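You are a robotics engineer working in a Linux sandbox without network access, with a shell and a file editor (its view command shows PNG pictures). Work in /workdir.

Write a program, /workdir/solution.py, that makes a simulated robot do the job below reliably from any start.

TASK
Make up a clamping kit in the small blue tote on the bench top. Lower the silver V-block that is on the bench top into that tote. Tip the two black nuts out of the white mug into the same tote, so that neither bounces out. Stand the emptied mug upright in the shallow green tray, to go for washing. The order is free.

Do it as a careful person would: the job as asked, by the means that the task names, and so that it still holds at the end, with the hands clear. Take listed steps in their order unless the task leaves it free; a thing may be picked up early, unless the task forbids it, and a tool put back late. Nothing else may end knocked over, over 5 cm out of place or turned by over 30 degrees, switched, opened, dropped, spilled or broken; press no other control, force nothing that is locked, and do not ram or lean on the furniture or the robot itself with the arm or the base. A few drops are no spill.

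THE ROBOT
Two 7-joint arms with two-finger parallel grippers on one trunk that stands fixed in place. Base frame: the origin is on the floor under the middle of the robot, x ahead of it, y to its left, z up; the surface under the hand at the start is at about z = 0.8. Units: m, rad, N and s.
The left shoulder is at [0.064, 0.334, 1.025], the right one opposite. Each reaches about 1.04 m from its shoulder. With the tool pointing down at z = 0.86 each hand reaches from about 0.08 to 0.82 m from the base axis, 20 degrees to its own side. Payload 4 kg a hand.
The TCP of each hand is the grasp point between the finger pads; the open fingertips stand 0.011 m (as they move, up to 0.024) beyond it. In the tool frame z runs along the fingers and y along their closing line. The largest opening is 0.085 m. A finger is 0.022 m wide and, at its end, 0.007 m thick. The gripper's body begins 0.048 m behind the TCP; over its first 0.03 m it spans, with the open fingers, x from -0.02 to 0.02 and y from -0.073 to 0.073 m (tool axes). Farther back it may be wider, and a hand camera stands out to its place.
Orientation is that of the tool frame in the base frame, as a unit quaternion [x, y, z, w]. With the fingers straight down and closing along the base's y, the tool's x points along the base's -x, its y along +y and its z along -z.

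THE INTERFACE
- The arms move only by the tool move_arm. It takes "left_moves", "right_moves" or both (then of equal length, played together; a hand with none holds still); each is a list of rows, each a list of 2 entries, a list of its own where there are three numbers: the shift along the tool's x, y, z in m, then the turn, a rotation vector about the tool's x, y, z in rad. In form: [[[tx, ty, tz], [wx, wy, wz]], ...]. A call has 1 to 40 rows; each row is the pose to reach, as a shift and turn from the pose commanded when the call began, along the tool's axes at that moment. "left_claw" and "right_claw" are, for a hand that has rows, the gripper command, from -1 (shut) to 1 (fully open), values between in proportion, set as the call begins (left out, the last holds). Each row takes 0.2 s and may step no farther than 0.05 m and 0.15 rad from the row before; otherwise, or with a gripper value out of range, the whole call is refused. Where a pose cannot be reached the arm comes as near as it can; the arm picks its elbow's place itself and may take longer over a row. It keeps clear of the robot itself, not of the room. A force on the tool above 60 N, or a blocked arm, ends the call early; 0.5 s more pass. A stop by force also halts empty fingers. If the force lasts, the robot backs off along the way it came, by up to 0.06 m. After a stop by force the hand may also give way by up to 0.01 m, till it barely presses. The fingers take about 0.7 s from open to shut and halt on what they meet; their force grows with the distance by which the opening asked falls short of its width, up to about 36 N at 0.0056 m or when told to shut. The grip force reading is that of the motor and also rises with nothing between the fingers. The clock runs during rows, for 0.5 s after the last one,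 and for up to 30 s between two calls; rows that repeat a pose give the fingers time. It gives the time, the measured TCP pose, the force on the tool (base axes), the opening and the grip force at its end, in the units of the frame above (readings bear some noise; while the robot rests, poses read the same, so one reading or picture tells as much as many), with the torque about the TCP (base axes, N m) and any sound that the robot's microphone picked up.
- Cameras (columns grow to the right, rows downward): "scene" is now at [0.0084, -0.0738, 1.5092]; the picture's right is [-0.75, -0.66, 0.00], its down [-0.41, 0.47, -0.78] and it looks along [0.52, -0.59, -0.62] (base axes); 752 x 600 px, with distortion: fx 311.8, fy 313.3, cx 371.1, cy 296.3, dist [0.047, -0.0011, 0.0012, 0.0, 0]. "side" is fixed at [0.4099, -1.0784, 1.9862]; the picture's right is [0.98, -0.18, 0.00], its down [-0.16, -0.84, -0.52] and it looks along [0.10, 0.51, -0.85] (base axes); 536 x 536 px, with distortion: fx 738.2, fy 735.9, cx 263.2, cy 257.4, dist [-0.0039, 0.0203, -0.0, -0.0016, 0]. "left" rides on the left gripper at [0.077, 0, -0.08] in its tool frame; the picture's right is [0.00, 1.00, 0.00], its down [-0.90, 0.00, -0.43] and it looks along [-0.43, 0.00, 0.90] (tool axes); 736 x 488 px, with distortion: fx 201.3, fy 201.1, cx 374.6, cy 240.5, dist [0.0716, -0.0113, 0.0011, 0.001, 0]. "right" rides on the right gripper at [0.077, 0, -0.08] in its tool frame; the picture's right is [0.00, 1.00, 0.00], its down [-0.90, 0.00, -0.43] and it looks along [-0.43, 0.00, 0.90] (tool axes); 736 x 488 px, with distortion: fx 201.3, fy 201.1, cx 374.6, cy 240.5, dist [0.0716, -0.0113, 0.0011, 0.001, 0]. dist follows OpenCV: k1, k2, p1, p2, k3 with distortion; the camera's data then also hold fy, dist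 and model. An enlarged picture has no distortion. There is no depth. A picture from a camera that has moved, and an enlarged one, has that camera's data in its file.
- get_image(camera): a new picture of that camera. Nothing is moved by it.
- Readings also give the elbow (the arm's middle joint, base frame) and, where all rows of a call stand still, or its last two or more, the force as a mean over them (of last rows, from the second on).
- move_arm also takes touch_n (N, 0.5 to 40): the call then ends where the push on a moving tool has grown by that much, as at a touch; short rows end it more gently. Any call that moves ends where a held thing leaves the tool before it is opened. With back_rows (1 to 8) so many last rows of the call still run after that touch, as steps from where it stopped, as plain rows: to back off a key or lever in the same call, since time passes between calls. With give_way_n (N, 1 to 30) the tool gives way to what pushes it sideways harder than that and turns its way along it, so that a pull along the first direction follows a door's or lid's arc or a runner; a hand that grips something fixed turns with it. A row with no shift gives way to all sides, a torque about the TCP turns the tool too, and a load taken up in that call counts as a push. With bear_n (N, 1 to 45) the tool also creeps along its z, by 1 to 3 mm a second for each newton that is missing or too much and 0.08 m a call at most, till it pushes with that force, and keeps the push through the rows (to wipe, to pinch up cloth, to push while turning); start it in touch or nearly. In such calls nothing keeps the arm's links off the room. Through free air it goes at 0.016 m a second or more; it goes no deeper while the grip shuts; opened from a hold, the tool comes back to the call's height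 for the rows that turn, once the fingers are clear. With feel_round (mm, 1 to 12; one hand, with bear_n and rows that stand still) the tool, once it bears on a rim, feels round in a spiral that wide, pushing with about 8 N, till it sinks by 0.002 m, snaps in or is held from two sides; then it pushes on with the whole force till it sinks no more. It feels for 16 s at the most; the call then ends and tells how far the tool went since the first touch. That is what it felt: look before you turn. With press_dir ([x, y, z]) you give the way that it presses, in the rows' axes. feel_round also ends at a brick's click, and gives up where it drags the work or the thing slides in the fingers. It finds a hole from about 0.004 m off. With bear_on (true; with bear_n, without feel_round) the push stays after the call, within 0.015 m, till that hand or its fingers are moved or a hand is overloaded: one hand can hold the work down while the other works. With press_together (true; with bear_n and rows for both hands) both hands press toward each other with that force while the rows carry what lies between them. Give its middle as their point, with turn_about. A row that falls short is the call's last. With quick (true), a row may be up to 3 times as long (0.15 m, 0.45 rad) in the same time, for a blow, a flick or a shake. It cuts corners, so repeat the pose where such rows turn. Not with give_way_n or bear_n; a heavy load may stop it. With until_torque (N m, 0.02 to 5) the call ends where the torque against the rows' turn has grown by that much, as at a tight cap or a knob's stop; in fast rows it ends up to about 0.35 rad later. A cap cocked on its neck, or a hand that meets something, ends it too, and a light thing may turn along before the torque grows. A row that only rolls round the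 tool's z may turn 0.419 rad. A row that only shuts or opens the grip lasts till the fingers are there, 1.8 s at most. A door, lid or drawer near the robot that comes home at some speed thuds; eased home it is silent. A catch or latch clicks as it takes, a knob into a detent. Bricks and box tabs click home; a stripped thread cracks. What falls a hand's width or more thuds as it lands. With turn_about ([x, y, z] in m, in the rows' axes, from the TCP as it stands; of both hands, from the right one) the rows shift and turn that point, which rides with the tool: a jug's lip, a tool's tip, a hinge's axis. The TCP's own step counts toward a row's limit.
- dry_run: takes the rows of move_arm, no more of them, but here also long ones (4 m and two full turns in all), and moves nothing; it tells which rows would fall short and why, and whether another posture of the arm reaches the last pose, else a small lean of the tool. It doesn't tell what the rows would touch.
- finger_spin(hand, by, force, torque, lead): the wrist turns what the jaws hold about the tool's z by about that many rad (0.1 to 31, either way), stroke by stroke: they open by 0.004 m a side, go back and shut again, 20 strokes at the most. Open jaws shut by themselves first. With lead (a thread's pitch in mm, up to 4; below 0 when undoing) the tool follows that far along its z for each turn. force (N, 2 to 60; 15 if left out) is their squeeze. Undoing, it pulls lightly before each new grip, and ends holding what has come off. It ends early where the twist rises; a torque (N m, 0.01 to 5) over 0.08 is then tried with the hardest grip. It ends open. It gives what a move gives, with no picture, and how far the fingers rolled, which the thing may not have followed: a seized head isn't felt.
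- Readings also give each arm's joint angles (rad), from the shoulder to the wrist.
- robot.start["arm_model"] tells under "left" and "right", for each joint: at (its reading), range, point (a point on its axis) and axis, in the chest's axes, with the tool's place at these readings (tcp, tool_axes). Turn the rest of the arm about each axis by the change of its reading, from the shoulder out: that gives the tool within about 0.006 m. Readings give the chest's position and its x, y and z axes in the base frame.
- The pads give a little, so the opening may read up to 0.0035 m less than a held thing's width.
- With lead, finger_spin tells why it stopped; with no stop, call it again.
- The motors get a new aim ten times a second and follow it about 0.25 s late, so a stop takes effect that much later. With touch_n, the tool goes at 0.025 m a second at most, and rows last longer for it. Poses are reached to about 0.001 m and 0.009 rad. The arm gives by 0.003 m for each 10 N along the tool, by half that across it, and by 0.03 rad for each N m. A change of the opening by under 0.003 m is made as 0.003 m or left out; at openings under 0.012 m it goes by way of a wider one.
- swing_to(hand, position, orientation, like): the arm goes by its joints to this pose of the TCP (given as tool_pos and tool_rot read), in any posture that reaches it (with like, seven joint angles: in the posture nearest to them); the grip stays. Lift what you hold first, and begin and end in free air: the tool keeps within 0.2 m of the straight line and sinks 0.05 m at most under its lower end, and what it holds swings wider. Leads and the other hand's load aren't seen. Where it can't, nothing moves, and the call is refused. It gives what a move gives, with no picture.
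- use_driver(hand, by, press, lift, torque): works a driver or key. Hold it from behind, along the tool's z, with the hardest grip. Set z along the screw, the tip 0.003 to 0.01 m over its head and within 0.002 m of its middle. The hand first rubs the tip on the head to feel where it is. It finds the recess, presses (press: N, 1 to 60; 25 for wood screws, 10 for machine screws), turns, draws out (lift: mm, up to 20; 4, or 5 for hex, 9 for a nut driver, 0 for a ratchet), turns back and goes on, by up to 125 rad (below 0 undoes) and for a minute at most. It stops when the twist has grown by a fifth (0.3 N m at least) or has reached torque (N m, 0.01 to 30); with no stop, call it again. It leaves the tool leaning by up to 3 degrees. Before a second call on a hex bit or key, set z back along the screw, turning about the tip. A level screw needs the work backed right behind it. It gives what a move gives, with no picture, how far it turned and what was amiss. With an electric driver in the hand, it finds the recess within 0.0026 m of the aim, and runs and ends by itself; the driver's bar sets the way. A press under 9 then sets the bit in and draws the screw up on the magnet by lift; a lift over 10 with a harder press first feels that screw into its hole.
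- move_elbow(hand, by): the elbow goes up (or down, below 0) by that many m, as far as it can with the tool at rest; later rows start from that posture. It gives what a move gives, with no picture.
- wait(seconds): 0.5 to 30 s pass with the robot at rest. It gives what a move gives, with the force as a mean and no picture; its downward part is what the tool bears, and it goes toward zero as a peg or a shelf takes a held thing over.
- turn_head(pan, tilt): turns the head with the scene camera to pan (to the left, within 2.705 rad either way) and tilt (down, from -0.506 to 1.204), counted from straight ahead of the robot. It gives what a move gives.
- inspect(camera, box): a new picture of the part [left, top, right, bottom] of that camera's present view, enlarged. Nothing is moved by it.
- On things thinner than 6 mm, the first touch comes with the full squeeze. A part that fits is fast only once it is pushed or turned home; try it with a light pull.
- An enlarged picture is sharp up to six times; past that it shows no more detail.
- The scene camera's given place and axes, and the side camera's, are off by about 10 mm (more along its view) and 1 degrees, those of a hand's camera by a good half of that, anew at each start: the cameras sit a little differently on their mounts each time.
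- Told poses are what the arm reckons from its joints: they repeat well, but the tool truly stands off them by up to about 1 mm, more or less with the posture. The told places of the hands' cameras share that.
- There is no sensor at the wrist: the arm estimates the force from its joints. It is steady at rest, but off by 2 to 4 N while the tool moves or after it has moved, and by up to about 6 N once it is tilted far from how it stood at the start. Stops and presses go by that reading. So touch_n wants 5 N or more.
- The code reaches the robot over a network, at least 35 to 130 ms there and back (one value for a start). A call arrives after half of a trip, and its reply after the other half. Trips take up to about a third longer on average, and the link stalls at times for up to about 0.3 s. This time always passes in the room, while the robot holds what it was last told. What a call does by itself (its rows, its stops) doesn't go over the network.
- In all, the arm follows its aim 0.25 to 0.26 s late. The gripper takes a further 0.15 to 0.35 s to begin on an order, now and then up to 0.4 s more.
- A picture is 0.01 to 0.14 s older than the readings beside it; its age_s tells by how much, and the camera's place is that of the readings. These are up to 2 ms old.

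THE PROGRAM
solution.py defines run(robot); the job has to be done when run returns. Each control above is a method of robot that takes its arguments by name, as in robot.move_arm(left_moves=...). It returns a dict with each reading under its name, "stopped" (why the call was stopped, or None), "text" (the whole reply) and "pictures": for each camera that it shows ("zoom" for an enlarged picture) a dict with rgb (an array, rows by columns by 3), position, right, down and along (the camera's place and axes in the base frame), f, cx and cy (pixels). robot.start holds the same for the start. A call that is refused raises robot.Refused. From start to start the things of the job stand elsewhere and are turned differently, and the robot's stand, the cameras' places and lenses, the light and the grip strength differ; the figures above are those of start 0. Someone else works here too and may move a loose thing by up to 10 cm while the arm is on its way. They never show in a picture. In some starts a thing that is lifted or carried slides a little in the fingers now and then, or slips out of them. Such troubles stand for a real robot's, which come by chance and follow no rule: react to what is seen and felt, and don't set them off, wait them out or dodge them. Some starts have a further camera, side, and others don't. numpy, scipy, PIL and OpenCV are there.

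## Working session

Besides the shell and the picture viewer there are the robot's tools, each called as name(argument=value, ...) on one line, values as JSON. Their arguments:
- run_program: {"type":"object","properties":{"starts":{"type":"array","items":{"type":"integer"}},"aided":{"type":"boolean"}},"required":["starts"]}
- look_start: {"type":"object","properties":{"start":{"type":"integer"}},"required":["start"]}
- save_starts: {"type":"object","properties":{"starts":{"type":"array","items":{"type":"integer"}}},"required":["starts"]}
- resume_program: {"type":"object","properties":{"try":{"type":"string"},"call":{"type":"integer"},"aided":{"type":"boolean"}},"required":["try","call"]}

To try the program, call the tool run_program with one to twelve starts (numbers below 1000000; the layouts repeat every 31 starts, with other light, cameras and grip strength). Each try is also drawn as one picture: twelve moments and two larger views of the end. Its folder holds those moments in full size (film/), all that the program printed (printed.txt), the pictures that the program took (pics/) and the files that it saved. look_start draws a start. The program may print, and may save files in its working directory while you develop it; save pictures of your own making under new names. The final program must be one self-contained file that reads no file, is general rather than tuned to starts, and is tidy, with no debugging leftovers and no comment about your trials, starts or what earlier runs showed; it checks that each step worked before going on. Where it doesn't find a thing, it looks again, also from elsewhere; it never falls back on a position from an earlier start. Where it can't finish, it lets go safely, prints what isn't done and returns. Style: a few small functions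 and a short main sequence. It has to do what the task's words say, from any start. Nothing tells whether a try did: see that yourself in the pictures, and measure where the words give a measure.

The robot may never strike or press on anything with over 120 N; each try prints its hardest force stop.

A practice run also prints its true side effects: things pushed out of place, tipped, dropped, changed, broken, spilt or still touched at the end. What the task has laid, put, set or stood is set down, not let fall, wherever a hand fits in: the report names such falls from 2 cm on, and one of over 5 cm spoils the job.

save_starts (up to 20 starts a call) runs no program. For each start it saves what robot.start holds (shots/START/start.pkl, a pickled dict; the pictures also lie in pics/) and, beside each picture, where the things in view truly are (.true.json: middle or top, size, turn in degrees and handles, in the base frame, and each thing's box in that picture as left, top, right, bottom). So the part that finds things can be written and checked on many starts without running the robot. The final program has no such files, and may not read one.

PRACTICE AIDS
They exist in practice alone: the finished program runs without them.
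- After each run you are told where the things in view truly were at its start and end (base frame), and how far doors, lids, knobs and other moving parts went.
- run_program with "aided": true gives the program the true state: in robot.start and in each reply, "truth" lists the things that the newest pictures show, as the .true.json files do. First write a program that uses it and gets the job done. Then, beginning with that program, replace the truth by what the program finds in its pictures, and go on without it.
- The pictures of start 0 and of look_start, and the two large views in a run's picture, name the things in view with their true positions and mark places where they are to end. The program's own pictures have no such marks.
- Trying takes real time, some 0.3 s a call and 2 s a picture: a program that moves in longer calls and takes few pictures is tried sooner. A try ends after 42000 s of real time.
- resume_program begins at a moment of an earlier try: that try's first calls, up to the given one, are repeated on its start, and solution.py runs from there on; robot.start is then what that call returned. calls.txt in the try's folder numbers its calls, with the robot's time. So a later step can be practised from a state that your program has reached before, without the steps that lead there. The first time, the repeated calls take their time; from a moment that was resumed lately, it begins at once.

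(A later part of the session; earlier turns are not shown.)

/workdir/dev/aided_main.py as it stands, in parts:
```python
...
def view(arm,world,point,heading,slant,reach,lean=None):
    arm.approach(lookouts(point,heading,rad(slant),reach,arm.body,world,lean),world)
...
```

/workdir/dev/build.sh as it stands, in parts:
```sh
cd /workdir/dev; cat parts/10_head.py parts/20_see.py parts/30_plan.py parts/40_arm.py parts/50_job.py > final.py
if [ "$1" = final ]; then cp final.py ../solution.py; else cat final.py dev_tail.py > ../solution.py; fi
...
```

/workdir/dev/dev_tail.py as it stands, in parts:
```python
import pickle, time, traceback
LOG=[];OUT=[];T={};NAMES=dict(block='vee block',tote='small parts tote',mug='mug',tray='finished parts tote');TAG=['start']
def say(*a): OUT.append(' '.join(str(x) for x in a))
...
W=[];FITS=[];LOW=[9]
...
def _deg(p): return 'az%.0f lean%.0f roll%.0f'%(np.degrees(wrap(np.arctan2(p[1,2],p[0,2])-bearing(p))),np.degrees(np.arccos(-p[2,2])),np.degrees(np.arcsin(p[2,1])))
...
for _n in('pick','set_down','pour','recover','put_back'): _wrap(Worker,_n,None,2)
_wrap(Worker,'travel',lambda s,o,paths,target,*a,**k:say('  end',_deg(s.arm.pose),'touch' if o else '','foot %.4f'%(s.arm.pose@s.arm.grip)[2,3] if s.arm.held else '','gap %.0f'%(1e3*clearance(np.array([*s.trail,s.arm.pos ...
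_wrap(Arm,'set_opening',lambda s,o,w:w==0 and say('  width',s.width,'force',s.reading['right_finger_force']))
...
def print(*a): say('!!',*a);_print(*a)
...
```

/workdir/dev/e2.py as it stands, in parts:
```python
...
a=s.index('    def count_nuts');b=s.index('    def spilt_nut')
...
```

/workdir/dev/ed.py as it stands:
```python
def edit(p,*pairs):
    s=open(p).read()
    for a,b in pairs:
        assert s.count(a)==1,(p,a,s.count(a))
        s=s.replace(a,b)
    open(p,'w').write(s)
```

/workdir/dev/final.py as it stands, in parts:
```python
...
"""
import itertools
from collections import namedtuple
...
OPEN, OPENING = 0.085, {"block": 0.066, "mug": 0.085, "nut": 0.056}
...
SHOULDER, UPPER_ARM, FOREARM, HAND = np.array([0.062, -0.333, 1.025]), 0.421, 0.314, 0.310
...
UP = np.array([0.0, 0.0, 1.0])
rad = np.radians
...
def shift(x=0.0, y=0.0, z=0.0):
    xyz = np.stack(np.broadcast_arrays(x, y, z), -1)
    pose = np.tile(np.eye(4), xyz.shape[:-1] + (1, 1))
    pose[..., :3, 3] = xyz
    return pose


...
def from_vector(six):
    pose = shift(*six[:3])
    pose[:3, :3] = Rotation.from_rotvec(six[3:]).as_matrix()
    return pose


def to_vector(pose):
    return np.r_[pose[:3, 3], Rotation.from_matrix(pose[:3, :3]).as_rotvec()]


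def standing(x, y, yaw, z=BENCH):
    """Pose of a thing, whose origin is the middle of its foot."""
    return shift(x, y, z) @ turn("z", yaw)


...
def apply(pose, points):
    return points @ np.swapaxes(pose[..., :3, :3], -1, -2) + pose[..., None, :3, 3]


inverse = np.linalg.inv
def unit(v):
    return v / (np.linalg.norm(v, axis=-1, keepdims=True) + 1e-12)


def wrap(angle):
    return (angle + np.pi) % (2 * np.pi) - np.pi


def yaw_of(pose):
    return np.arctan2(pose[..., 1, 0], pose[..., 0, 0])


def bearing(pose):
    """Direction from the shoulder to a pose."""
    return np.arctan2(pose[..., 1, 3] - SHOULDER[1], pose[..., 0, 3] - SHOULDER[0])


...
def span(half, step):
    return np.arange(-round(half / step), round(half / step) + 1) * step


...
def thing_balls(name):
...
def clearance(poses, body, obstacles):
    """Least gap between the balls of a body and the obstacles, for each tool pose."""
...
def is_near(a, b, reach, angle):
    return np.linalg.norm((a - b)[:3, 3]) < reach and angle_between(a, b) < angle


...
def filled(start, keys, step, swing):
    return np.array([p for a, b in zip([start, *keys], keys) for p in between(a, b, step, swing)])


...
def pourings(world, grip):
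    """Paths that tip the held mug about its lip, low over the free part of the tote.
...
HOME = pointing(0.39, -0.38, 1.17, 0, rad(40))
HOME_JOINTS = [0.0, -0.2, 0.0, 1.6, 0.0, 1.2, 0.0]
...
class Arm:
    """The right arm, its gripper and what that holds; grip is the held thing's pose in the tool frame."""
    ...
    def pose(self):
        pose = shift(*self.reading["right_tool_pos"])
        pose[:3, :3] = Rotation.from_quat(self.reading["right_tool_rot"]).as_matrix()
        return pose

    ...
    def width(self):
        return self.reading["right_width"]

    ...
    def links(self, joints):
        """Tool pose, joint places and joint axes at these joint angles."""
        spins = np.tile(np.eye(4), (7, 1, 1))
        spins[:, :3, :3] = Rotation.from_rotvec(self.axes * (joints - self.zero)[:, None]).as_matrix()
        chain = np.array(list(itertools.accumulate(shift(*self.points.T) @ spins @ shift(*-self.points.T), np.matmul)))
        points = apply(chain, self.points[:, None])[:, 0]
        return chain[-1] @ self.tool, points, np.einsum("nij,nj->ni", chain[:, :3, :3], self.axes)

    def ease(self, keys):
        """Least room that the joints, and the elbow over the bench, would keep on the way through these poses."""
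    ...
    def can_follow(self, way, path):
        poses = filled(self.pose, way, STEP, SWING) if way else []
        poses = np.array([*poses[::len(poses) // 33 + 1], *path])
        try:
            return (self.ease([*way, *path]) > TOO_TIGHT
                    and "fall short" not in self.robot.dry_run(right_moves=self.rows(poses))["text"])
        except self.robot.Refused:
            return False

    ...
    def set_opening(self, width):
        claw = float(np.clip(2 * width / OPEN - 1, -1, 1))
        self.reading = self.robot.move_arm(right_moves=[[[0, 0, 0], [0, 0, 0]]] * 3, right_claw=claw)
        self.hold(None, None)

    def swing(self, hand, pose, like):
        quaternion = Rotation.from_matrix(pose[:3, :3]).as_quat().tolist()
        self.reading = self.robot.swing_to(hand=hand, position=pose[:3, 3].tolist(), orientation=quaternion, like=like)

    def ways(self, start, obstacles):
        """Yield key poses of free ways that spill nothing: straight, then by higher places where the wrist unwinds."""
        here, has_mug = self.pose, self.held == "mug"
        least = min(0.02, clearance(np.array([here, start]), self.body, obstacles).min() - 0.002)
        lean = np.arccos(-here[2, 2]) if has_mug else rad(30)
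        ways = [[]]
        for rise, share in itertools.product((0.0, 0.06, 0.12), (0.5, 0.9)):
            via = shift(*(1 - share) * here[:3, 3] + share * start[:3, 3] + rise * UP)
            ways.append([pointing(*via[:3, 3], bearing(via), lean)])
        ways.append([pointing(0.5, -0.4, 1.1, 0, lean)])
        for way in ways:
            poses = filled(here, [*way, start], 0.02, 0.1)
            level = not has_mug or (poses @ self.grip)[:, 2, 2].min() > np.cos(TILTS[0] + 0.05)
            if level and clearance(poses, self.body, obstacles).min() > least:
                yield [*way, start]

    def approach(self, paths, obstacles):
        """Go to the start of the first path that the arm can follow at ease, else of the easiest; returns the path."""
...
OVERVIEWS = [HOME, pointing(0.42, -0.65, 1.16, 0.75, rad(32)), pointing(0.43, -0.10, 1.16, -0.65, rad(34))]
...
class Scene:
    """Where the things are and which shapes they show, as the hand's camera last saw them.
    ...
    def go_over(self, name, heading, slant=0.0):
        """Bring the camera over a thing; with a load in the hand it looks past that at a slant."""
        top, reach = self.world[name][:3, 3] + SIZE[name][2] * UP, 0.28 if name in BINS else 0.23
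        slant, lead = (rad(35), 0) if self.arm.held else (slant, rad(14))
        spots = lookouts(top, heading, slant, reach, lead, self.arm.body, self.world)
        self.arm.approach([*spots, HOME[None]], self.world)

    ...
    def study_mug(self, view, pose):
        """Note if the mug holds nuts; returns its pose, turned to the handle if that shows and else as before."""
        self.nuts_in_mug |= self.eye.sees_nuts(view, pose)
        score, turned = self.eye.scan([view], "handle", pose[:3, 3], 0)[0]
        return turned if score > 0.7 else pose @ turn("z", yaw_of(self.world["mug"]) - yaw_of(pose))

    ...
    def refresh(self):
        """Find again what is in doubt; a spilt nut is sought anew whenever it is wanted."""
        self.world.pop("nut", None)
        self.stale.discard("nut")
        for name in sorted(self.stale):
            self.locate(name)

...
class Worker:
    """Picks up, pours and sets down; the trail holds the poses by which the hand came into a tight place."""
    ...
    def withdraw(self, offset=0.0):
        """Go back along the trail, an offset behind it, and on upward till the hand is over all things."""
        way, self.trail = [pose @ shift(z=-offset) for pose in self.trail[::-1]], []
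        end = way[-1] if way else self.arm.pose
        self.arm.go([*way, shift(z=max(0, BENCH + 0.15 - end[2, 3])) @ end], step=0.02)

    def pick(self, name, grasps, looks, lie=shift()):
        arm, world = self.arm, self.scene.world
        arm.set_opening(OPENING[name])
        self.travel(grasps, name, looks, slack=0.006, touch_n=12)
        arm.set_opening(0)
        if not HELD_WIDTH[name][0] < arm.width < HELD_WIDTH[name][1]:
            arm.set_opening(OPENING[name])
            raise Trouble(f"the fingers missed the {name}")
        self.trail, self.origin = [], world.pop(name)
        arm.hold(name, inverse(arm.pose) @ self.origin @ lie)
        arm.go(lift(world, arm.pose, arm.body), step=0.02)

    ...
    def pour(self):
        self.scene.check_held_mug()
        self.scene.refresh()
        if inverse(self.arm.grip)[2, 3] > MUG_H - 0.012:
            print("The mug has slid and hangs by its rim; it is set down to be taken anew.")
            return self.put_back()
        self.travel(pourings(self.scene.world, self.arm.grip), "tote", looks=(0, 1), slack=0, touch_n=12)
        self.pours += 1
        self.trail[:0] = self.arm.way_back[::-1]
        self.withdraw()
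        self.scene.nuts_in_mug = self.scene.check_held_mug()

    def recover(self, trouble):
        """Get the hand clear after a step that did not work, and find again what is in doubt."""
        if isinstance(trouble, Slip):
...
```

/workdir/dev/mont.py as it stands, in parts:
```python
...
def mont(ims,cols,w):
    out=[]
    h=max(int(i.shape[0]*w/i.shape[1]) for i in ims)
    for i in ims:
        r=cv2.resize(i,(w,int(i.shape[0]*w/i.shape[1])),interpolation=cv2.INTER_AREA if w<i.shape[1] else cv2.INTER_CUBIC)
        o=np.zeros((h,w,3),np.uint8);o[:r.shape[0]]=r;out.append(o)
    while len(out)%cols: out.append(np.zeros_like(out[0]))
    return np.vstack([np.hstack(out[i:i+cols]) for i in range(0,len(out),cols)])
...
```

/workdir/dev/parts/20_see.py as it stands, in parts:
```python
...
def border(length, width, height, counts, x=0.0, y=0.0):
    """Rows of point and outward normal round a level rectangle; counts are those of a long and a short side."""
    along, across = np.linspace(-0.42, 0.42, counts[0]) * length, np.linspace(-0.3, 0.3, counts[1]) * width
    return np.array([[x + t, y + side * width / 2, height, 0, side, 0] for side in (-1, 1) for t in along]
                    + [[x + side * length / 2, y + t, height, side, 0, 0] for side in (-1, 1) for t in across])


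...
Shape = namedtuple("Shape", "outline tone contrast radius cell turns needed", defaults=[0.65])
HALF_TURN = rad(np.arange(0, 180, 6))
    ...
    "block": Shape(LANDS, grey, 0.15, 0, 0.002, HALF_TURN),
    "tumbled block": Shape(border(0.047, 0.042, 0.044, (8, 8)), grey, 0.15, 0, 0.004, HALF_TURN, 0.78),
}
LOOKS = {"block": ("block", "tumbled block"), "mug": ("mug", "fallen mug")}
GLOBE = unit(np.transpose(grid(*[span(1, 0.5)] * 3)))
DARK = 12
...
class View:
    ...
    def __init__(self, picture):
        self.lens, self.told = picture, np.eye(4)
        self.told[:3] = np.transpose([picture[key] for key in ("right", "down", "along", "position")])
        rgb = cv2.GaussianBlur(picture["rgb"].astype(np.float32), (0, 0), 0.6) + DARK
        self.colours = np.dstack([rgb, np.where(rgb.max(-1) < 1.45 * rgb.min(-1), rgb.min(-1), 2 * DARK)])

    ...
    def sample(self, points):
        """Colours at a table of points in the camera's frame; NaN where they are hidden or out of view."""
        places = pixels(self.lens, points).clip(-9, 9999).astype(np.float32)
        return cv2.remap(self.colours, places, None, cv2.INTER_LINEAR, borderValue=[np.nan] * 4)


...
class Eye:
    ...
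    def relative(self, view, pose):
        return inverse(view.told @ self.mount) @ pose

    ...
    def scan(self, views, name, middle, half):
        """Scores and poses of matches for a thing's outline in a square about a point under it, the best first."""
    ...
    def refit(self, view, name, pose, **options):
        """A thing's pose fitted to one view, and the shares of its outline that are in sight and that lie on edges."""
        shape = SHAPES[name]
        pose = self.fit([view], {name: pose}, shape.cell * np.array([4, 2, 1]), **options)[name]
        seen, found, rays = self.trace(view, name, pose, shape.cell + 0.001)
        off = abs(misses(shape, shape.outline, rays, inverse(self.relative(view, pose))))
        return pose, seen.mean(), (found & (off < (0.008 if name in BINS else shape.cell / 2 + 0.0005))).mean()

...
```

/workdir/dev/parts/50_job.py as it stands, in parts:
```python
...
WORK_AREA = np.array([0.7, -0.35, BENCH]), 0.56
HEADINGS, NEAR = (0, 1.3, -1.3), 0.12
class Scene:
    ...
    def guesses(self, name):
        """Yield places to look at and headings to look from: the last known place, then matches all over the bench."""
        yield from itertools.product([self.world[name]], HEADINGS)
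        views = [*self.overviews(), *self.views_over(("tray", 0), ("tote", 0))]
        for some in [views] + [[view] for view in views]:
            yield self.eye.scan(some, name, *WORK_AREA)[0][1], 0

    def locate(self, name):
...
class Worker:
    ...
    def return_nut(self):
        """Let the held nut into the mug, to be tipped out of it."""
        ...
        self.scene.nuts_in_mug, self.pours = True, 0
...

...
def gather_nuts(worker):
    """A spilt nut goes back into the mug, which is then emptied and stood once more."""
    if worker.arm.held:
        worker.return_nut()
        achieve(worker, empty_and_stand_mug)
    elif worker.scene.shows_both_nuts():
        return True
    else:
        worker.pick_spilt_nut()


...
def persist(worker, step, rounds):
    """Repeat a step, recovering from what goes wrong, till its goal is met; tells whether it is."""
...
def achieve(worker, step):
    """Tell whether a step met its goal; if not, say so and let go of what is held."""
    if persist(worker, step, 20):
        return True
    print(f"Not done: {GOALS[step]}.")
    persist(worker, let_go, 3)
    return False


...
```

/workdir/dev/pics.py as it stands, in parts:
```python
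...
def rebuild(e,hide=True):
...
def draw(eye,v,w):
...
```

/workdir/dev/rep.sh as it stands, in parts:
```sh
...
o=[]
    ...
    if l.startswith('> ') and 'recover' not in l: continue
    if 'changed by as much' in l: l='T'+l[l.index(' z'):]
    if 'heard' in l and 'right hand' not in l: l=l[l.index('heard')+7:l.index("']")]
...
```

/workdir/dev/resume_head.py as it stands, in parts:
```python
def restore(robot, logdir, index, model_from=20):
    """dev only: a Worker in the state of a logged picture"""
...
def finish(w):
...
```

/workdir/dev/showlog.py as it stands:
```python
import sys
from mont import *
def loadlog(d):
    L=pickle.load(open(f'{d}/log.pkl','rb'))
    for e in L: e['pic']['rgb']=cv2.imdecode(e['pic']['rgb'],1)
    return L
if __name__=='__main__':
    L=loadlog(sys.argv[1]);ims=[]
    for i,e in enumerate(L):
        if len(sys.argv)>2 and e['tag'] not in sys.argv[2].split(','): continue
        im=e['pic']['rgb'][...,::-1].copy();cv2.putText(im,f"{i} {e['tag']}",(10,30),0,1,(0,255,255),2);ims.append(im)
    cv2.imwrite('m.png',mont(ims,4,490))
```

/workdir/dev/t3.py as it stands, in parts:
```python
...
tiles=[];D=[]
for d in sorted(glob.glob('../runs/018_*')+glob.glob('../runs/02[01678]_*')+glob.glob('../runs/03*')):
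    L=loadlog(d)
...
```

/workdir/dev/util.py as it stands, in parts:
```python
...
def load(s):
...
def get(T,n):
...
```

```bash
cd /workdir/dev; sed -i "s/l=l\[l.index('heard')+7:l.index(\"'\]\")\]/l=l[l.index('heard')+7:].split(\"']\")[0]/" rep.sh; sh rep.sh 030_start98 | cut -c300-2600; cat > t8.py <<'E'
from pics import *
import glob
tiles=[];D=[]
for d in sorted(glob.glob('../runs/01[89]_*')+glob.glob('../runs/02[018]_*')+glob.glob('../runs/03*')):
    try: L=loadlog(d)
    except Exception: continue
    last=None;n=0
    for i,e in enumerate(L):
        t=[t for t in e['truth'] if t['name']=='vee block']
        if e['tag']!='block' or e['held'] or not t or t[0]['tilt']<20: continue
        c=np.array(t[0]['centre']);eye,v=rebuild(e)
        if np.linalg.norm(v.told[:3,3]-c)>.33: continue
        n=n+1 if last is not None and np.linalg.norm(last-c)<.005 else 0;last=c
        if n>4: continue
        D.append((d[8:],i,c,t[0]))
        g=np.dstack(np.meshgrid(span(.05,.0005),span(.05,.0005),0))+[c[0],c[1],2*c[2]-(.8 if c[2]<.8255 and t[0]['tilt'] and not abs(c[2]-.825)<.0004 or 1 else .805)]
        im=v.sample(apply(eye.relative(v,shift()),g));im=((np.nan_to_num(im[...,2::-1]-DARK).clip(0)/255)**.7*255).astype(np.uint8).copy()
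        cv2.putText(im,f"{d.split('t')[-1]}#{i} {c[2]:.3f} {t[0]['tilt']}",(2,14),0,.5,(0,255,255),1)
        if n in(0,2): tiles.append(im)
pickle.dump(D,open('tumbled.pkl','wb'));cv2.imwrite('m.png',mont(tiles,9,200));print(len(tiles),len(D))
E
python t8.py
```

```text
15 29Traceback (most recent call last):
  File "<stdin>", line 10, in <module>
ValueError: substring not found
```

View /workdir/dev/m.png

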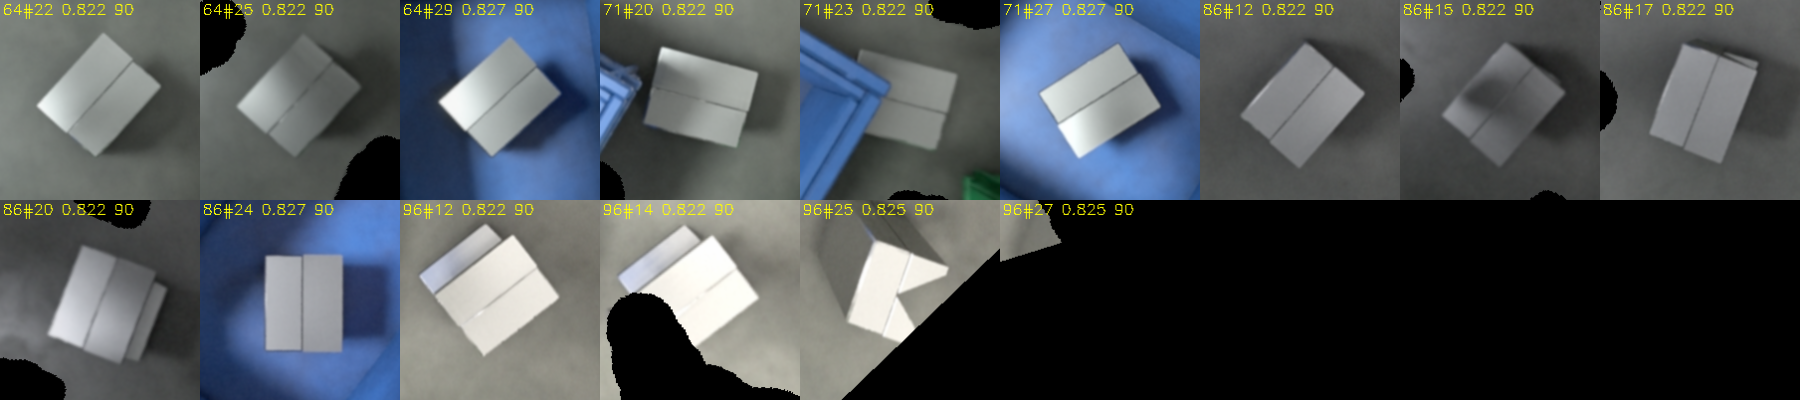

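```bash
cd /workdir/dev; grep -n "heard" rep.sh | cut -c1-200; cat > t9.py <<'E'
from pics import *
L=loadlog('../runs/030_start96');tiles=[]
for i in (33,34,35,37,48):
    e=L[i];eye,v=rebuild(e);t=[t for t in e['truth'] if t['name']=='vee block'];print(i,t and {k:t[0][k] for k in('centre','size','yaw','tilt')})
    g=apply(standing(.734,-.533,rad(19),.85),np.dstack(np.meshgrid(span(.04,.0002),span(.04,.0002),0)))
    im=v.sample(apply(eye.relative(v,shift()),g));im=((np.nan_to_num(im[...,2::-1]-DARK).clip(0)/255)**.7*255).astype(np.uint8).copy()
    for k in range(0,401,50): im[k,::4]=im[::4,k]=(0,255,255)
    tiles.append(im)
cv2.imwrite('m.png',mont(tiles,5,380))
E
python t9.py
```

```text
13:    if 'heard' in l and 'right hand' not in l: l=l[l.index('heard')+7:].split("']")[0]
33 {'centre': [0.734, -0.533, 0.825], 'size': [0.05, 0.044, 0.04], 'yaw': 19.0, 'tilt': 90}
34 {'centre': [0.734, -0.533, 0.825], 'size': [0.05, 0.044, 0.04], 'yaw': 19.0, 'tilt': 90}
35 {'centre': [0.734, -0.533, 0.825], 'size': [0.05, 0.044, 0.04], 'yaw': 19.0, 'tilt': 90}
37 {'centre': [0.734, -0.533, 0.825], 'size': [0.05, 0.044, 0.04], 'yaw': 19.0, 'tilt': 90}
48 {'centre': [0.734, -0.533, 0.825], 'size': [0.05, 0.044, 0.04], 'yaw': 19.0, 'tilt': 90}
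```

View /workdir/dev/m.png

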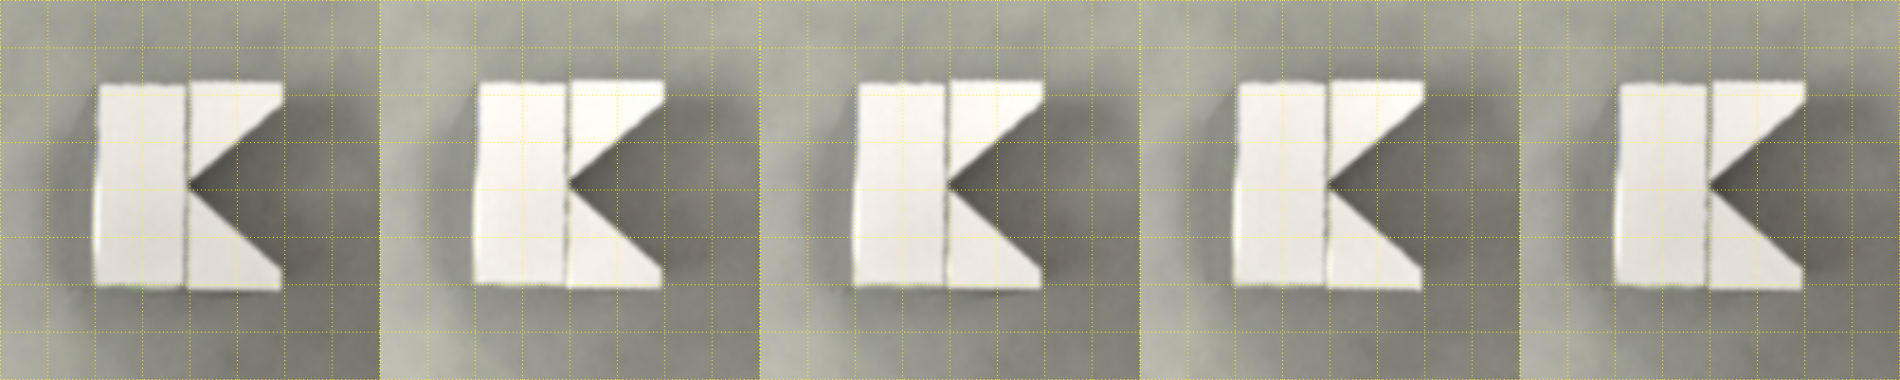

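```bash
cd /workdir/dev; cat > e3.py <<'E'
from ed import edit
edit('parts/20_see.py',
('''BOW = ''','''NOTCH = np.array([[0.02 * t, 0.018 * t * side, 0.05, 0.67, -0.74 * side, 0]
                  for t in np.linspace(0.3, 0.9, 5) for side in (-1, 1)])
PROFILE = np.vstack([border(0.04, 0.044, 0.05, (7, 7))[:-7], NOTCH])
BOW = '''),
('''HALF_TURN, 0.78),
''','''HALF_TURN, 0.75),
    "upended block": Shape(PROFILE, grey, 0.15, 0, 0.003, rad(np.arange(0, 360, 8)), 0.75),
'''),
('("block", "tumbled block")','("block", "upended block", "tumbled block")'))
edit('parts/50_job.py',
('''        for some in [views] + [[view] for view in views]:
            yield self.eye.scan(some, name, *WORK_AREA)[0][1], 0
''','''        tried = []
        for some, shape in itertools.product([views] + [[view] for view in views], LOOKS.get(name, [name])):
            match = self.eye.scan(some, shape, *WORK_AREA)[0][1]
            if not any(is_near(match, place, 0.05, np.inf) for place in tried):
                tried.append(match)
                yield match, 0
'''),
('''    if worker.arm.held:
        worker.return_nut()''','''    if worker.arm.held:
        worker.return_nut()'''),
('''    if persist(worker, step, 20):''','''    if not worker.arm.held and persist(worker, step, 20):'''))
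E
python e3.py; sh build.sh; cat > t9.py <<'E'
from pics import *
import glob
def rec(eye,v,was):
    o=[]
    for s in LOOKS['block']:
        m=eye.scan([v],s,was[:3,3],NEAR)[0][1];m[2,3]=was[2,3];p,seen,b=eye.refit(v,s,m);o.append('%.2f'%(b/max(seen,.55)))
    return ' '.join(o)
L=loadlog('../runs/030_start96')
for i in (7,12,13,14,20,22,23,24,25,26,27,33,34,35,37,48): print(i,rec(*rebuild(L[i]),L[i]['world']['block']),end=' | ')
eye,_=rebuild(L[28]);V=[rebuild(L[i])[1] for i in range(28,33)]
import time
for s in LOOKS['block']: t=time.time();sc,m=eye.scan(V,s,*WORK_AREA)[0];print(s,round(sc,2),m[:2,3].round(3),round(time.time()-t,1))
print('false:')
for d in sorted(glob.glob('../runs/028*')):
    L=loadlog(d)
    for i in (3,4,5): e=dict(L[i],mount=L[7]['mount']);m=L[7]['world']['mug'];print(rec(*rebuild(e),shift(-.06,.2 if i>3 else 0,0)@m),end=' | ')
E
python t9.py; grep -n '^> pour' ../runs/030_start101/out.txt; awk '$2>155 && $2<166' ../runs/030_start101/calls.txt | head -8 | tr '\n' ';'
```

```text
1276 ../solution.py
7 1.00 0.68 0.62 | 12 0.34 0.52 0.44 | 13 0.52 0.39 0.44 | 14 0.34 0.52 0.50 | 20 0.34 0.52 1.00 | 22 0.34 0.52 0.88 | 23 0.44 0.58 0.81 | 24 0.41 0.55 0.75 | 25 0.31 0.48 0.46 | 26 0.22 0.19 0.25 | 27 0.28 0.32 0.38 | 33 0.41 1.00 0.72 | 34 0.44 1.00 0.72 | 35 0.38 1.00 0.72 | 37 0.41 1.00 0.69 | 48 0.41 1.00 0.69 | block 0.74 [ 0.738 -0.532] 1.8
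upended block 1.7 [ 0.733 -0.533] 1.2
tumbled block 1.4 [ 0.736 -0.534] 0.5
false:
0.41 0.32 0.34 | 0.25 0.48 0.41 | 0.22 0.42 0.31 | 0.34 0.35 0.31 | 0.28 0.48 0.41 | 0.33 0.55 0.70 | 0.35 0.45 0.41 | 0.22 0.45 0.41 | 0.41 0.35 0.56 | 0.31 0.26 0.28 | 0.28 0.42 0.38 | 0.18 0.42 0.50 | 0.38 0.52 0.50 | 0.28 0.42 0.34 | 0.28 0.26 0.70 | 0.31 0.35 0.34 | 0.34 0.42 0.41 | 0.28 0.43 0.22 | 0.22 0.42 0.33 | 0.16 0.48 0.50 | 0.14 0.50 0.31 | 50:> pour  t 164 cpu 17
66:> pour  t 184 cpu 37
117 156.4 s move_arm;118 157.8 s move_arm;119 159.4 s move_arm;120 163.7 s move_arm;121 163.8 s get_image;
```

```bash
cd /workdir/dev; python - <<'E'
from ed import edit
edit('parts/20_see.py',('0.004, HALF_TURN, 0.75)','0.004, HALF_TURN, 0.78)'))
E
sed -i "s/l=l\[l.index('heard')+7:\]/l=l[l.index('heard')+7:]/; s/if 'changed by as much' in l: l='T'+l\[l.index(' z'):\]/if 'changed by as much' in l: l='T'+l[l.rfind(' z'):]/" rep.sh; sh rep.sh 030_start98 | cut -c300-2400; sh build.sh; cat > p6.py <<'E'
def swivel(a):
    w=a.pose[:3,3]-HAND*a.pose[:3,2]-SHOULDER;l=unit(w);s=unit(np.cross(UP,l));e=np.array(a.reading['right_elbow'])-SHOULDER
    return round(float(np.arctan2(e@s,e@np.cross(l,s))),2)
def run(robot):
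    w,e=restore(robot,'030_start101',31);a=w.arm
    P=list(pourings(w.scene.world,a.grip))
    def show(t):
        say(t,a.reading['right_joint angles'],a.reading['right_elbow'],'swivel',swivel(a),a.reading['clock'],a.reading['stopped'])
        say([round(max([a.ease([*way,*p]) for way in a.ways(p[0],w.scene.world)]+[-9]),2) for p in P])
    show('now')
    for by in (.1,.3):
        p=a.pose;a.reading=robot.move_elbow(hand='right',by=by);show(by);say(a.reading['text'][:0],[l for l in a.reading['text'].split('\n') if ': ' not in l or 'elbow' in l],to_vector(inverse(p)@a.pose).round(4))
    finish(w)
E
cat final.py dev_tail.py resume_head.py p6.py > ../solution.py
```

```text
.8108 gap 17 | end az-95 lean69 roll0 gap 30 | width 0.0779 force 33.5 | DROP [ 36. 212.] | thud | !! empty_and_stand_mug: dev drop | > recover t 122 cpu 14 | ~~ mug moved by [24. 24.] tilt 0 | #21 ok mug[1.7,-0.6,-53.7] 0.08/1.00 1.00/1.00 nuts | #23 ok mug[1.7,-0.4,-53.7] 0.92/1.00 0.92/1.00 nuts | #24 ok mug[1.2,-0.3,-53.7] 1.00/1.00 0.94/1.00 nuts | #25 ok mug[2.4,0.5,-53.7] 0.92/1.00 0.89/1.00 nuts | end az-75 lean69 roll0 gap 67 | width 0.0779 force 34.0 | #26 held tilt 0 depth 44 nuts 0 [-15. -7. -1.] | T z 0.978 | Tt | > recover t 159 cpu 20 | #29 held tilt 31 depth 43 nuts 34 [ -9. -13. -2.] | T z 0.976 | Tt | > recover t 174 cpu 24 | #33 held tilt 28 depth 42 nuts 30 [ -8. -12. -3.] | !! empty_and_stand_mug: it fell short | > recover t 203 cpu 34 | ~~ block moved by [ 5. -12.] tilt 0 | ~~ tote moved by [ 5. -13.] tilt 0 | #37 held tilt 24 depth 36 empty 25 [ -8. -11. -3.] | can here 0.14 | end az36 lean106 roll50 foot 1.0395 gap 13 | #40 held tilt 24 depth 35 empty 25 [ -8. -12. -3.] | #42 held tilt 23 depth 35 empty 24 [ 6. -13. -2.] | T z 0.863 | end az79 lean60 roll0 touch foot 0.8028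 gap 15 | #47 count 2 | END t 283.2 cpu 49 pics 48 elbow 1.14
1276 ../solution.py
```

resume_program(try="030_start101", call=120, aided=true)

```text
start 101: the program ran to its end; ended at 186 s after 4 calls; force stops 0; side effects: mug1 is still touched; picture: runs/031_start101/film.png
truly, at the start (base frame, m): vee block middle [0.69, -0.704, 0.82], turned -33.0 degrees; small parts tote middle [0.34, -0.743, 0.85], turned -7.0 degrees; mug middle [0.422, -0.488, 0.847], turned -90.0 degrees; tee nut middle [0.422, -0.486, 0.816], turned -90.0 degrees; flange nut middle [0.422, -0.454, 0.815], turned -90.0 degrees; finished parts tote top [0.632, -0.256, 0.805], turned -95.0 degrees; die block middle [0.402, -0.052, 0.81], turned -88.0 degrees; die block middle [0.402, -0.14, 0.81], turned -88.0 degrees; die block middle [0.322, -0.051, 0.81], turned -93.0 degrees; die block middle [0.323, -0.141, 0.81], turned -88.0 degrees; die block middle [0.324, -0.322, 0.81], turned -91.0 degrees; die block middle [0.402, -0.321, 0.81], turned -86.0 degrees; die block middle [0.403, -0.229, 0.81], turned -89.0 degrees; die block middle [0.323, -0.229, 0.81], turned -90.0 degrees; finished parts tote middle [0.632, -0.256, 0.84], turned -95.0 degrees
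truly, at the end (base frame, m): vee block middle [0.358, -0.75, 0.825], turned -64.0 degrees; small parts tote middle [0.34, -0.743, 0.85], turned -7.0 degrees; mug middle [0.453, -0.448, 0.972], turned -91.0 degrees; tee nut middle [0.454, -0.446, 0.94], turned -77.0 degrees; flange nut middle [0.438, -0.42, 0.939], turned -66.0 degrees; finished parts tote top [0.632, -0.256, 0.805], turned -95.0 degrees; die block middle [0.402, -0.321, 0.81], turned -86.0 degrees; die block middle [0.324, -0.322, 0.81], turned -91.0 degrees; die block middle [0.403, -0.229, 0.81], turned -89.0 degrees; die block middle [0.323, -0.229, 0.81], turned -90.0 degrees; finished parts tote middle [0.632, -0.256, 0.84], turned -95.0 degrees; grinding room bench first drawer middle [0.446, -0.336, 0.671], slid to 0.0 (shut 0.0, open 0.372); die block middle [0.402, -0.14, 0.81], turned -88.0 degrees; die block middle [0.323, -0.141, 0.81], turned -88.0 degrees; die block middle [0.402, -0.052, 0.81], turned -88.0 degrees; die block middle [0.322, -0.051, 0.81], turned -93.0 degrees
truly, parts that move: grinding room bench first drawer slides from 0 (shut) to 372 (open) mm: 0 at the start, 0 to 0 on the way, 0 at the end; grinding room bench second drawer slides from 0 (shut) to 372 (open) mm: 0 at the start, 0 to 0 on the way, 0 at the end
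```

```bash
cat /workdir/runs/031_start101/out.txt | sed 's/np.float64//g' | cut -c1-500
```

```text
now [-1.845, -0.967, -1.871, 2.208, 0.682, 0.466, -2.096] [0.1411, 0.0109, 1.259] swivel 0.93 164.8 None
[(-1.05), (-1.06), (-1.23), (-1.42), (-0.92), (-0.99), (-0.32), (-1.13), (-1.01), (-1.08), (-0.02), (0.09), (-0.09), (-1.43)]
0.1 [-2.173, -0.651, -2.463, 2.217, 1.211, 0.885, -2.623] [0.1922, -0.108, 1.357] swivel 0.4 182.5 None
[(-1.05), (0.04), (-1.31), (-1.35), (-1.72), (-1.19), (-1.53), (-1.44), (-1.28), (-1.05), (-0.17), (-0.05), (-1.86), (-1.5)]
 ['left_elbow: [-0.0351, 0.3258, 1.435]', 'right_elbow: [0.1922, -0.108, 1.357]'] [ 0.0002  0.0001  0.0001 -0.     -0.      0.    ]
0.3 [-2.347, -0.593, -2.709, 2.224, 1.283, 1.026, -2.697] [0.214, -0.148, 1.372] swivel 0.25 185.6 None
[(-1.12), (-1.2), (-1.5), (-1.44), (-1.78), (-1.32), (-1.75), (-1.52), (-1.5), (-1.1), (-0.17), (0.0), (-1.91), (-1.48)]
 ['left_elbow: [-0.0351, 0.3258, 1.435]', 'right_elbow: [0.214, -0.148, 1.372]'] [-0.0001 -0.     -0.0001 -0.     -0.      0.    ]
END t 185.6 cpu 20 pics 0
```

```bash
cd /workdir/dev; cat > t9.py <<'E'
from pics import *
import glob
L=loadlog('../runs/030_start98');ims=[]
for i in (21,23,25):
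    e=L[i];eye,v=rebuild(e);print(i,[(round(s,2),round(np.degrees(yaw_of(p)))) for s,p in eye.scan([v],'handle',e['world']['mug'][:3,3] if i>21 else L[23]['world']['mug'][:3,3],0)[:3]],[t['yaw'] for t in e['truth'] if t['name']=='mug'])
    ims.append(draw(eye,v,e['world']))
cv2.imwrite('m.png',mont(ims,3,560))
o=[]
for d in sorted(glob.glob('../runs/02[08]*')+glob.glob('../runs/030*')):
    L=loadlog(d)
    for i,e in enumerate(L):
        t=[t for t in e['truth'] if t['name']=='mug']
        if e['tag']!='mug' or e['held'] or not t or t[0]['tilt']>3 or (i and L[i-1]['tag']=='mug' and e['pic']['f']<202 and e['pose'][2,3]<1.02): continue
        eye,v=rebuild(e);a=rad(t[0]['yaw']);c=np.array(t[0]['centre'])-[.019*np.cos(a),.019*np.sin(a),.0475]
        if v.told[2,2]>-.9: continue
        p=eye.refit(v,'mug',shift(*c))[0];S=eye.scan([v],'handle',p[:3,3],0)
        err=lambda p:abs(np.degrees(wrap(yaw_of(p)-a)))
        o.append((round(float(max(s for s,p in S if err(p)<12)),2),round(float(max(s for s,p in S if err(p)>25)),2),d[-3:],i))
print(len(o),sorted(o)[:14]);print(sorted(o,key=lambda r:-r[1])[:6])
E
python t9.py | sed 's/np.float32//g'
```

```text
21 [((0.61), -44), ((0.51), -48), ((0.28), -52)] [-44.0]
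23 [((0.54), -48), ((0.47), -44), ((0.25), 116)] [-44.0]
25 [((0.35), 112), ((0.26), -44), ((0.26), 116)] [-44.0]
53 [(0.58, 0.15, 't96', 93), (0.61, 0.14, 't96', 88), (0.62, 0.12, 't98', 21), (0.64, 0.12, 't96', 91), (0.65, 0.12, 't96', 81), (0.7, 0.13, 't96', 86), (0.73, 0.17, 't92', 35), (0.73, 0.45, '108', 21), (0.76, 0.16, 't96', 83), (0.83, 0.0, 't73', 30), (0.83, 0.0, 't89', 40), (0.84, 0.11, 't89', 27), (0.85, 0.0, 't88', 29), (0.86, 0.08, 't89', 21)]
[(0.88, 0.5, '104', 26), (0.73, 0.45, '108', 21), (1.0, 0.27, '101', 26), (0.94, 0.18, 't71', 29), (0.73, 0.17, 't92', 35), (0.76, 0.16, 't96', 83)]
```

View /workdir/dev/m.png

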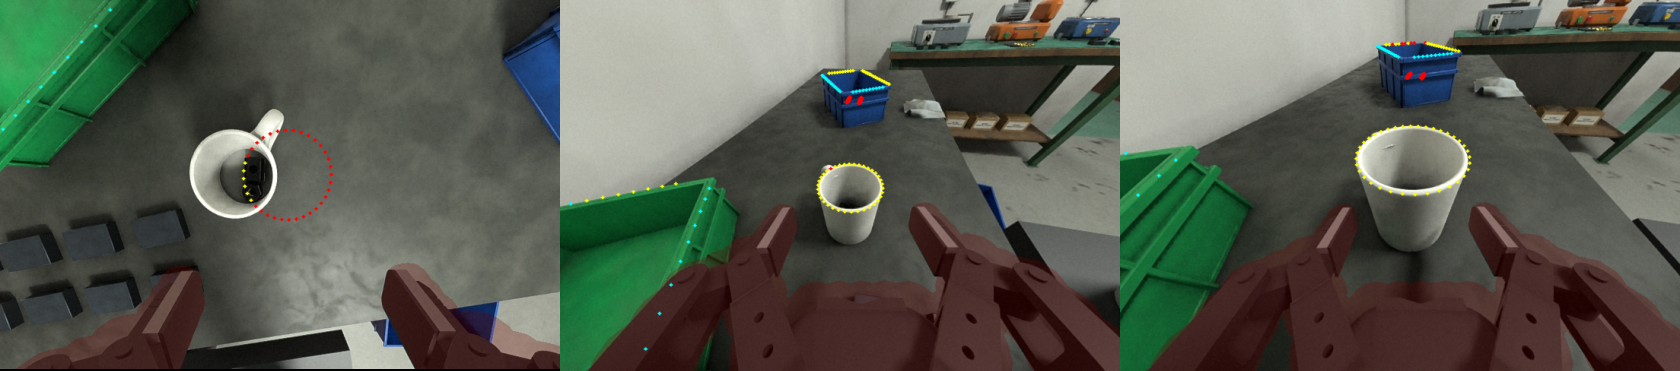

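```bash
cd /workdir/dev; cat > e4.py <<'E'
from ed import edit
edit('parts/50_job.py',
('''        return turned if score > 0.7 else pose''','''        overhead = unit((view.told - pose)[:3, 3])[2] > 0.87
        return turned if score > (0.4 if overhead else 0.7) else pose'''),
('''        arm, world = self.arm, self.scene.world
        arm.set_opening(OPENING[name])
''','''        arm, world = self.arm, self.scene.world
        arm.unwind(world)
        arm.set_opening(OPENING[name])
'''),
('''            self.withdraw()
        self.scene.refresh()
''','''            self.withdraw()
        if isinstance(trouble, Impasse) and not self.arm.held:
            self.arm.unwind(self.scene.world)
        self.scene.refresh()
'''))
edit('parts/40_arm.py',
('''    def ways(self''','''    def unwind(self, obstacles):
        """Take up the home posture, since the joints drift away from it as the hand moves about."""
        with contextlib.suppress(Impasse, self.robot.Refused):
            self.approach([HOME[None]], obstacles)
            self.swing("right", HOME, HOME_JOINTS)

    def ways(self'''))
edit('parts/10_head.py',('import itertools','import contextlib\nimport itertools'))
edit('dev_tail.py',("say('  end',_deg(s.arm.pose),","say('  end',_deg(s.arm.pose),'q',*['%.1f'%q for q in s.arm.reading['right_joint angles']],"))
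E
python e4.py; sh build.sh; cat > blind.py <<'E'
"""Ideal arm, no vision. python blind.py unwind(0/1) starts..."""
import sys,time
from util import *
exec(open('final.py').read())
UNW=int(sys.argv[1]);OUT=[];W=[]
class Fake:
    class Refused(Exception): pass
    def __init__(s,d):
        s.start=d;s.r=dict(d);s.r.update(stopped=None,text='');s.arm=Arm(s);s.arm.reading=s.r;s.low=9;s.lim=9
    def put(s,p): s.r['right_tool_pos']=p[:3,3].tolist();s.r['right_tool_rot']=Rotation.from_matrix(p[:3,:3]).as_quat().tolist()
    def ik(s,q,p):
        for _ in range(2):
            t,pts,ax=s.arm.links(q);J=np.vstack([np.cross(ax,t[:3,3]-pts).T,ax.T]);q=q+J.T@np.linalg.solve(J@J.T+1e-4*np.eye(6),np.r_[p[:3,3]-t[:3,3],to_vector(p@inverse(t))[3:]])
        return q,pts[3,2],min(*q-s.arm.limits[0],*s.arm.limits[1]-q)
    def swing_to(s,hand,position,orientation,like):
        if hand=='right': s.put(HOME);s.r['right_joint angles']=s.ik(np.array([-0.073,-0.316,0.19,1.859,-0.091,1.0,0.29]),HOME)[0]
        return dict(s.r)
    def dry_run(s,right_moves):
        p0=s.arm.pose;q=np.array(s.r['right_joint angles'])
        for p in filled(p0,[p0@from_vector(np.ravel(r)) for r in right_moves],.03,.1):
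            q,e,l=s.ik(q,p)
            if l<-.15: return dict(text='fall short')
        return dict(text='')
    def move_arm(s,right_moves,right_claw=None,touch_n=None):
        p0=s.arm.pose;q=np.array(s.r['right_joint angles']);s.r['stopped']=None;a=W[0].arm
        for row in right_moves:
            p=p0@from_vector(np.ravel(row));q,e,l=s.ik(q,p);s.low=min(s.low,e);s.lim=min(s.lim,l);s.put(p)
            if touch_n==7 and (p@a.grip)[2,3]<.83 and apply(p@a.grip,thing_balls(a.held)[:,:3])[:,2].min()<0.806+(.005 if a.held=='mug' else .002): s.r['stopped']='touch';break
        s.r['right_joint angles']=q
        if right_claw is not None: s.r['right_width']=(right_claw+1)/2*OPEN if right_claw>-1 else 0.047 if s.r['right_width']<.07 else .078
        return dict(s.r)
def survey(s):
    for p in OVERVIEWS: s.arm.approach([p[None]],s.world)
    s.world=dict(WORLD);b=s.world.pop('block')
    for spot in (("tray", -0.8), ("mug", 1.2, rad(20)), ("mug", -1.2, rad(20)), ("tote", 0.8)): s.go_over(*spot)
    s.world['block']=b;s.shapes['mug']='mug'
Scene.survey=survey;Scene.sight=lambda s,n:True;Scene.wide_view=lambda s:None;Scene.glance=lambda *a:None
Scene.check_held_mug=lambda s:False
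def both(s): s.go_over('tote',0);return True
Scene.shows_both_nuts=both
if not UNW: Arm.unwind=lambda *a:None
_t=Worker.travel
def travel(s,paths,target,*a,**k):
    r=s.arm.robot;r.low=r.lim=9;o=_t(s,paths,target,*a,**k);p=s.arm.pose;q=s.arm.reading['right_joint angles']
    gap=1e3*clearance(np.array([*s.trail]),s.arm.body,{k:v for k,v in s.scene.world.items() if s.arm.held or k!=target}).min()
    OUT.append('%s/%s e%.2f l%.1f q3 %.1f g%.0f'%('%.0f'%np.degrees(wrap(np.arctan2(p[1,2],p[0,2])-bearing(p))),'%.0f'%np.degrees(np.arccos(-p[2,2])),r.low,r.lim,q[2],gap));return o
Worker.travel=travel
_i=Worker.__init__
def init(s,r): _i(s,r);W[:]=[s]
Worker.__init__=init
_print=print
def print(*a): OUT.append('!!'+' '.join(map(str,a)))
for st in map(int,sys.argv[2:]):
    d,T=load(st);WORLD={}
    for k,n in dict(block='vee block',tote='small parts tote',mug='mug',tray='finished parts tote').items():
        t=get(T,n);c=np.array(t.get('centre',t.get('top')));a=rad(t['yaw'])
        if k=='mug': c=c-0.019*np.array([np.cos(a),np.sin(a),0]);ma=a;mc=c
        WORLD[k]=standing(c[0],c[1],a)
    n=ma+np.pi/2;WORLD['wall']=standing(mc[0]+.44*np.cos(n),mc[1]+.44*np.sin(n),n)
    OUT.clear();t0=time.process_time();run(Fake(d));_print(st,'%.0fs'%(time.process_time()-t0),' | '.join(OUT),flush=True)
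E
export OMP_NUM_THREADS=1 OPENBLAS_NUM_THREADS=1; (python blind.py 0 $(seq 0 30) > a.txt 2>&1 &) ; timeout 570 python blind.py 1 $(seq 0 30) > b.txt 2>&1; wc -l a.txt b.txt; head -3 a.txt b.txt
```

```text
1287 ../solution.py
  20 a.txt
  31 b.txt
  51 total
==> a.txt <==
0 10s -118/0 e1.29 l0.7 q3 -0.4 g19 | -18/0 e1.34 l0.7 q3 -0.4 g21 | -74/69 e1.24 l0.2 q3 -0.3 g83 | 83/64 e1.29 l-0.1 q3 -0.6 g14 | -27/67 e1.22 l0.7 q3 -0.4 g15
1 11s 2/18 e1.14 l0.5 q3 -1.1 g98 | -6/11 e1.21 l0.6 q3 -1.1 g14 | -71/69 e1.22 l0.2 q3 -0.5 g24 | 24/62 e1.33 l0.2 q3 -0.9 g14 | 1/68 e1.21 l0.5 q3 0.7 g13
2 40s -46/47 e1.13 l0.5 q3 -0.7 g79 | -25/15 e1.28 l0.5 q3 -1.1 g16 | -86/62 e1.19 l0.1 q3 -0.5 g0 | -80/74 e1.26 l-0.0 q3 2.5 g12 | 56/62 e1.14 l0.6 q3 2.2 g22

==> b.txt <==
0 10s -118/0 e1.30 l0.6 q3 0.2 g19 | -18/0 e1.35 l0.7 q3 0.2 g21 | -74/69 e1.24 l0.1 q3 -0.4 g83 | 83/64 e1.28 l-0.2 q3 -0.7 g14 | -27/67 e1.21 l0.7 q3 -0.5 g15
1 11s 2/18 e1.21 l0.5 q3 0.3 g98 | -6/11 e1.27 l0.6 q3 0.4 g14 | -71/69 e1.24 l0.3 q3 -0.2 g24 | 24/62 e1.31 l0.4 q3 -1.0 g14 | 1/68 e1.19 l0.6 q3 0.8 g13 | !!rest: found no way that the arm can reach | !!rest: found no way that the arm can reach
2 16s 35/41 e1.17 l0.5 q3 0.5 g156 | 14/16 e1.31 l0.4 q3 0.7 g18 | -86/62 e1.22 l0.4 q3 0.2 g0 | -55/108 e1.22 l0.3 q3 0.1 g14 | -57/62 e1.19 l0.7 q3 0.3 g26
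```

```bash
cd /workdir/dev; sleep 200; cat > cmp.py <<'E'
import sys,re
for f in sys.argv[1:]:
    print(f)
    for l in open(f):
        st,t,r=l.split(' ',2);P=r.strip().split(' | ');o=[]
        for p in P:
            m=re.match(r'(\S+) e(\S+) l(\S+) q3 (\S+) g(\S+)',p)
            if not m: o.append(p[:28])
            elif float(m[2])<1.125 or float(m[3])<.05 or float(m[5])<4: o.append(f'{P.index(p)}:{m[1]} e{m[2]} l{m[3]} g{m[5]}')
        print(f'  {st}({t})',*o,end=';')
    print()
E
python cmp.py a.txt b.txt
```

```text
a.txt
  0(10s) 3:83/64 e1.29 l-0.1 g14;  1(11s);  2(40s) 2:-86/62 e1.19 l0.1 g0 3:-80/74 e1.26 l-0.0 g12;  3(33s);  4(27s);  5(80s) !!empty_and_stand_mug: found !!empty_and_stand_mug: found !!empty_and_stand_mug: found !!empty_and_stand_mug: found !!Not done: the emptied mug ;  6(25s) 3:83/65 e1.28 l-0.0 g13;  7(10s);  8(37s) 3:80/87 e1.25 l-0.0 g14 4:30/61 e1.29 l0.0 g7;  9(15s) 4:-18/67 e1.25 l-0.0 g14;  10(86s) !!empty_and_stand_mug: found !!empty_and_stand_mug: found !!empty_and_stand_mug: found !!empty_and_stand_mug: found !!Not done: the emptied mug ;  11(29s) 0:27/20 e1.12 l0.3 g11 3:-24/97 e1.12 l0.2 g14;  12(22s);  13(15s);  14(10s);  15(31s) 3:-56/80 e1.24 l-0.1 g15;  16(20s) 3:69/61 e1.20 l-0.8 g14;  17(14s);  18(29s) 3:90/88 e1.18 l-0.1 g14 !!empty_and_stand_mug: found !!empty_and_stand_mug: found !!empty_and_stand_mug: found !!empty_and_stand_mug: found !!Not done: the emptied mug  !!let_go: found no way that  !!let_go: found no way that  !!let_go: found no way that  !!Not done: both nuts in the !!let_go: found no way that  !!let_go: found no way that  !!let_go: found no way that  !!rest: found no way that th !!rest: found no way that th;  19(14s);  20(22s) 0:-1/61 e1.07 l0.6 g7 1:-12/47 e1.11 l0.6 g-0;  21(26s);  22(13s) 1:-35/35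 e1.14 l0.5 g1;  23(22s);  24(29s) 3:-8/84 e1.21 l-0.2 g15 !!rest: found no way that th !!rest: found no way that th;  25(13s);  26(32s) 3:-56/101 e1.11 l-0.1 g15;  27(26s) 3:-11/89 e1.22 l-0.0 g14 !!rest: found no way that th !!rest: found no way that th;  28(22s) 2:-61/69 e1.12 l0.4 g16;  29(15s);  30(20s) 1:-26/36 e1.13 l0.4 g2;
b.txt
  0(10s) 3:83/64 e1.28 l-0.2 g14;  1(11s) !!rest: found no way that th !!rest: found no way that th;  2(16s) 2:-86/62 e1.22 l0.4 g0;  3(9s);  4(21s) !!rest: found no way that th !!rest: found no way that th;  5(13s);  6(11s) 3:83/65 e1.31 l-0.1 g13;  7(9s);  8(34s) 3:59/83 e1.24 l-0.0 g15 4:41/61 e1.27 l-0.0 g13;  9(17s);  10(10s);  11(10s);  12(38s) 3:-16/94 e1.12 l0.0 g14;  13(9s);  14(8s);  15(10s);  16(23s);  17(14s);  18(37s) 3:-47/70 e1.04 l-0.0 g15;  19(12s) 3:51/61 e1.28 l0.0 g14;  20(42s) 0:-1/61 e1.12 l0.5 g7 1:-12/47 e1.15 l0.6 g-0 3:-34/106 e1.12 l0.2 g15;  21(11s) 3:-41/111 e1.12 l0.2 g14 !!rest: found no way that th !!rest: found no way that th;  22(13s);  23(24s);  24(17s);  25(36s);  26(12s);  27(22s);  28(14s);  29(17s);  30(36s) 1:-31/38 e1.14 l0.4 g1 4:47/59 e1.17 l0.1 g2;
```

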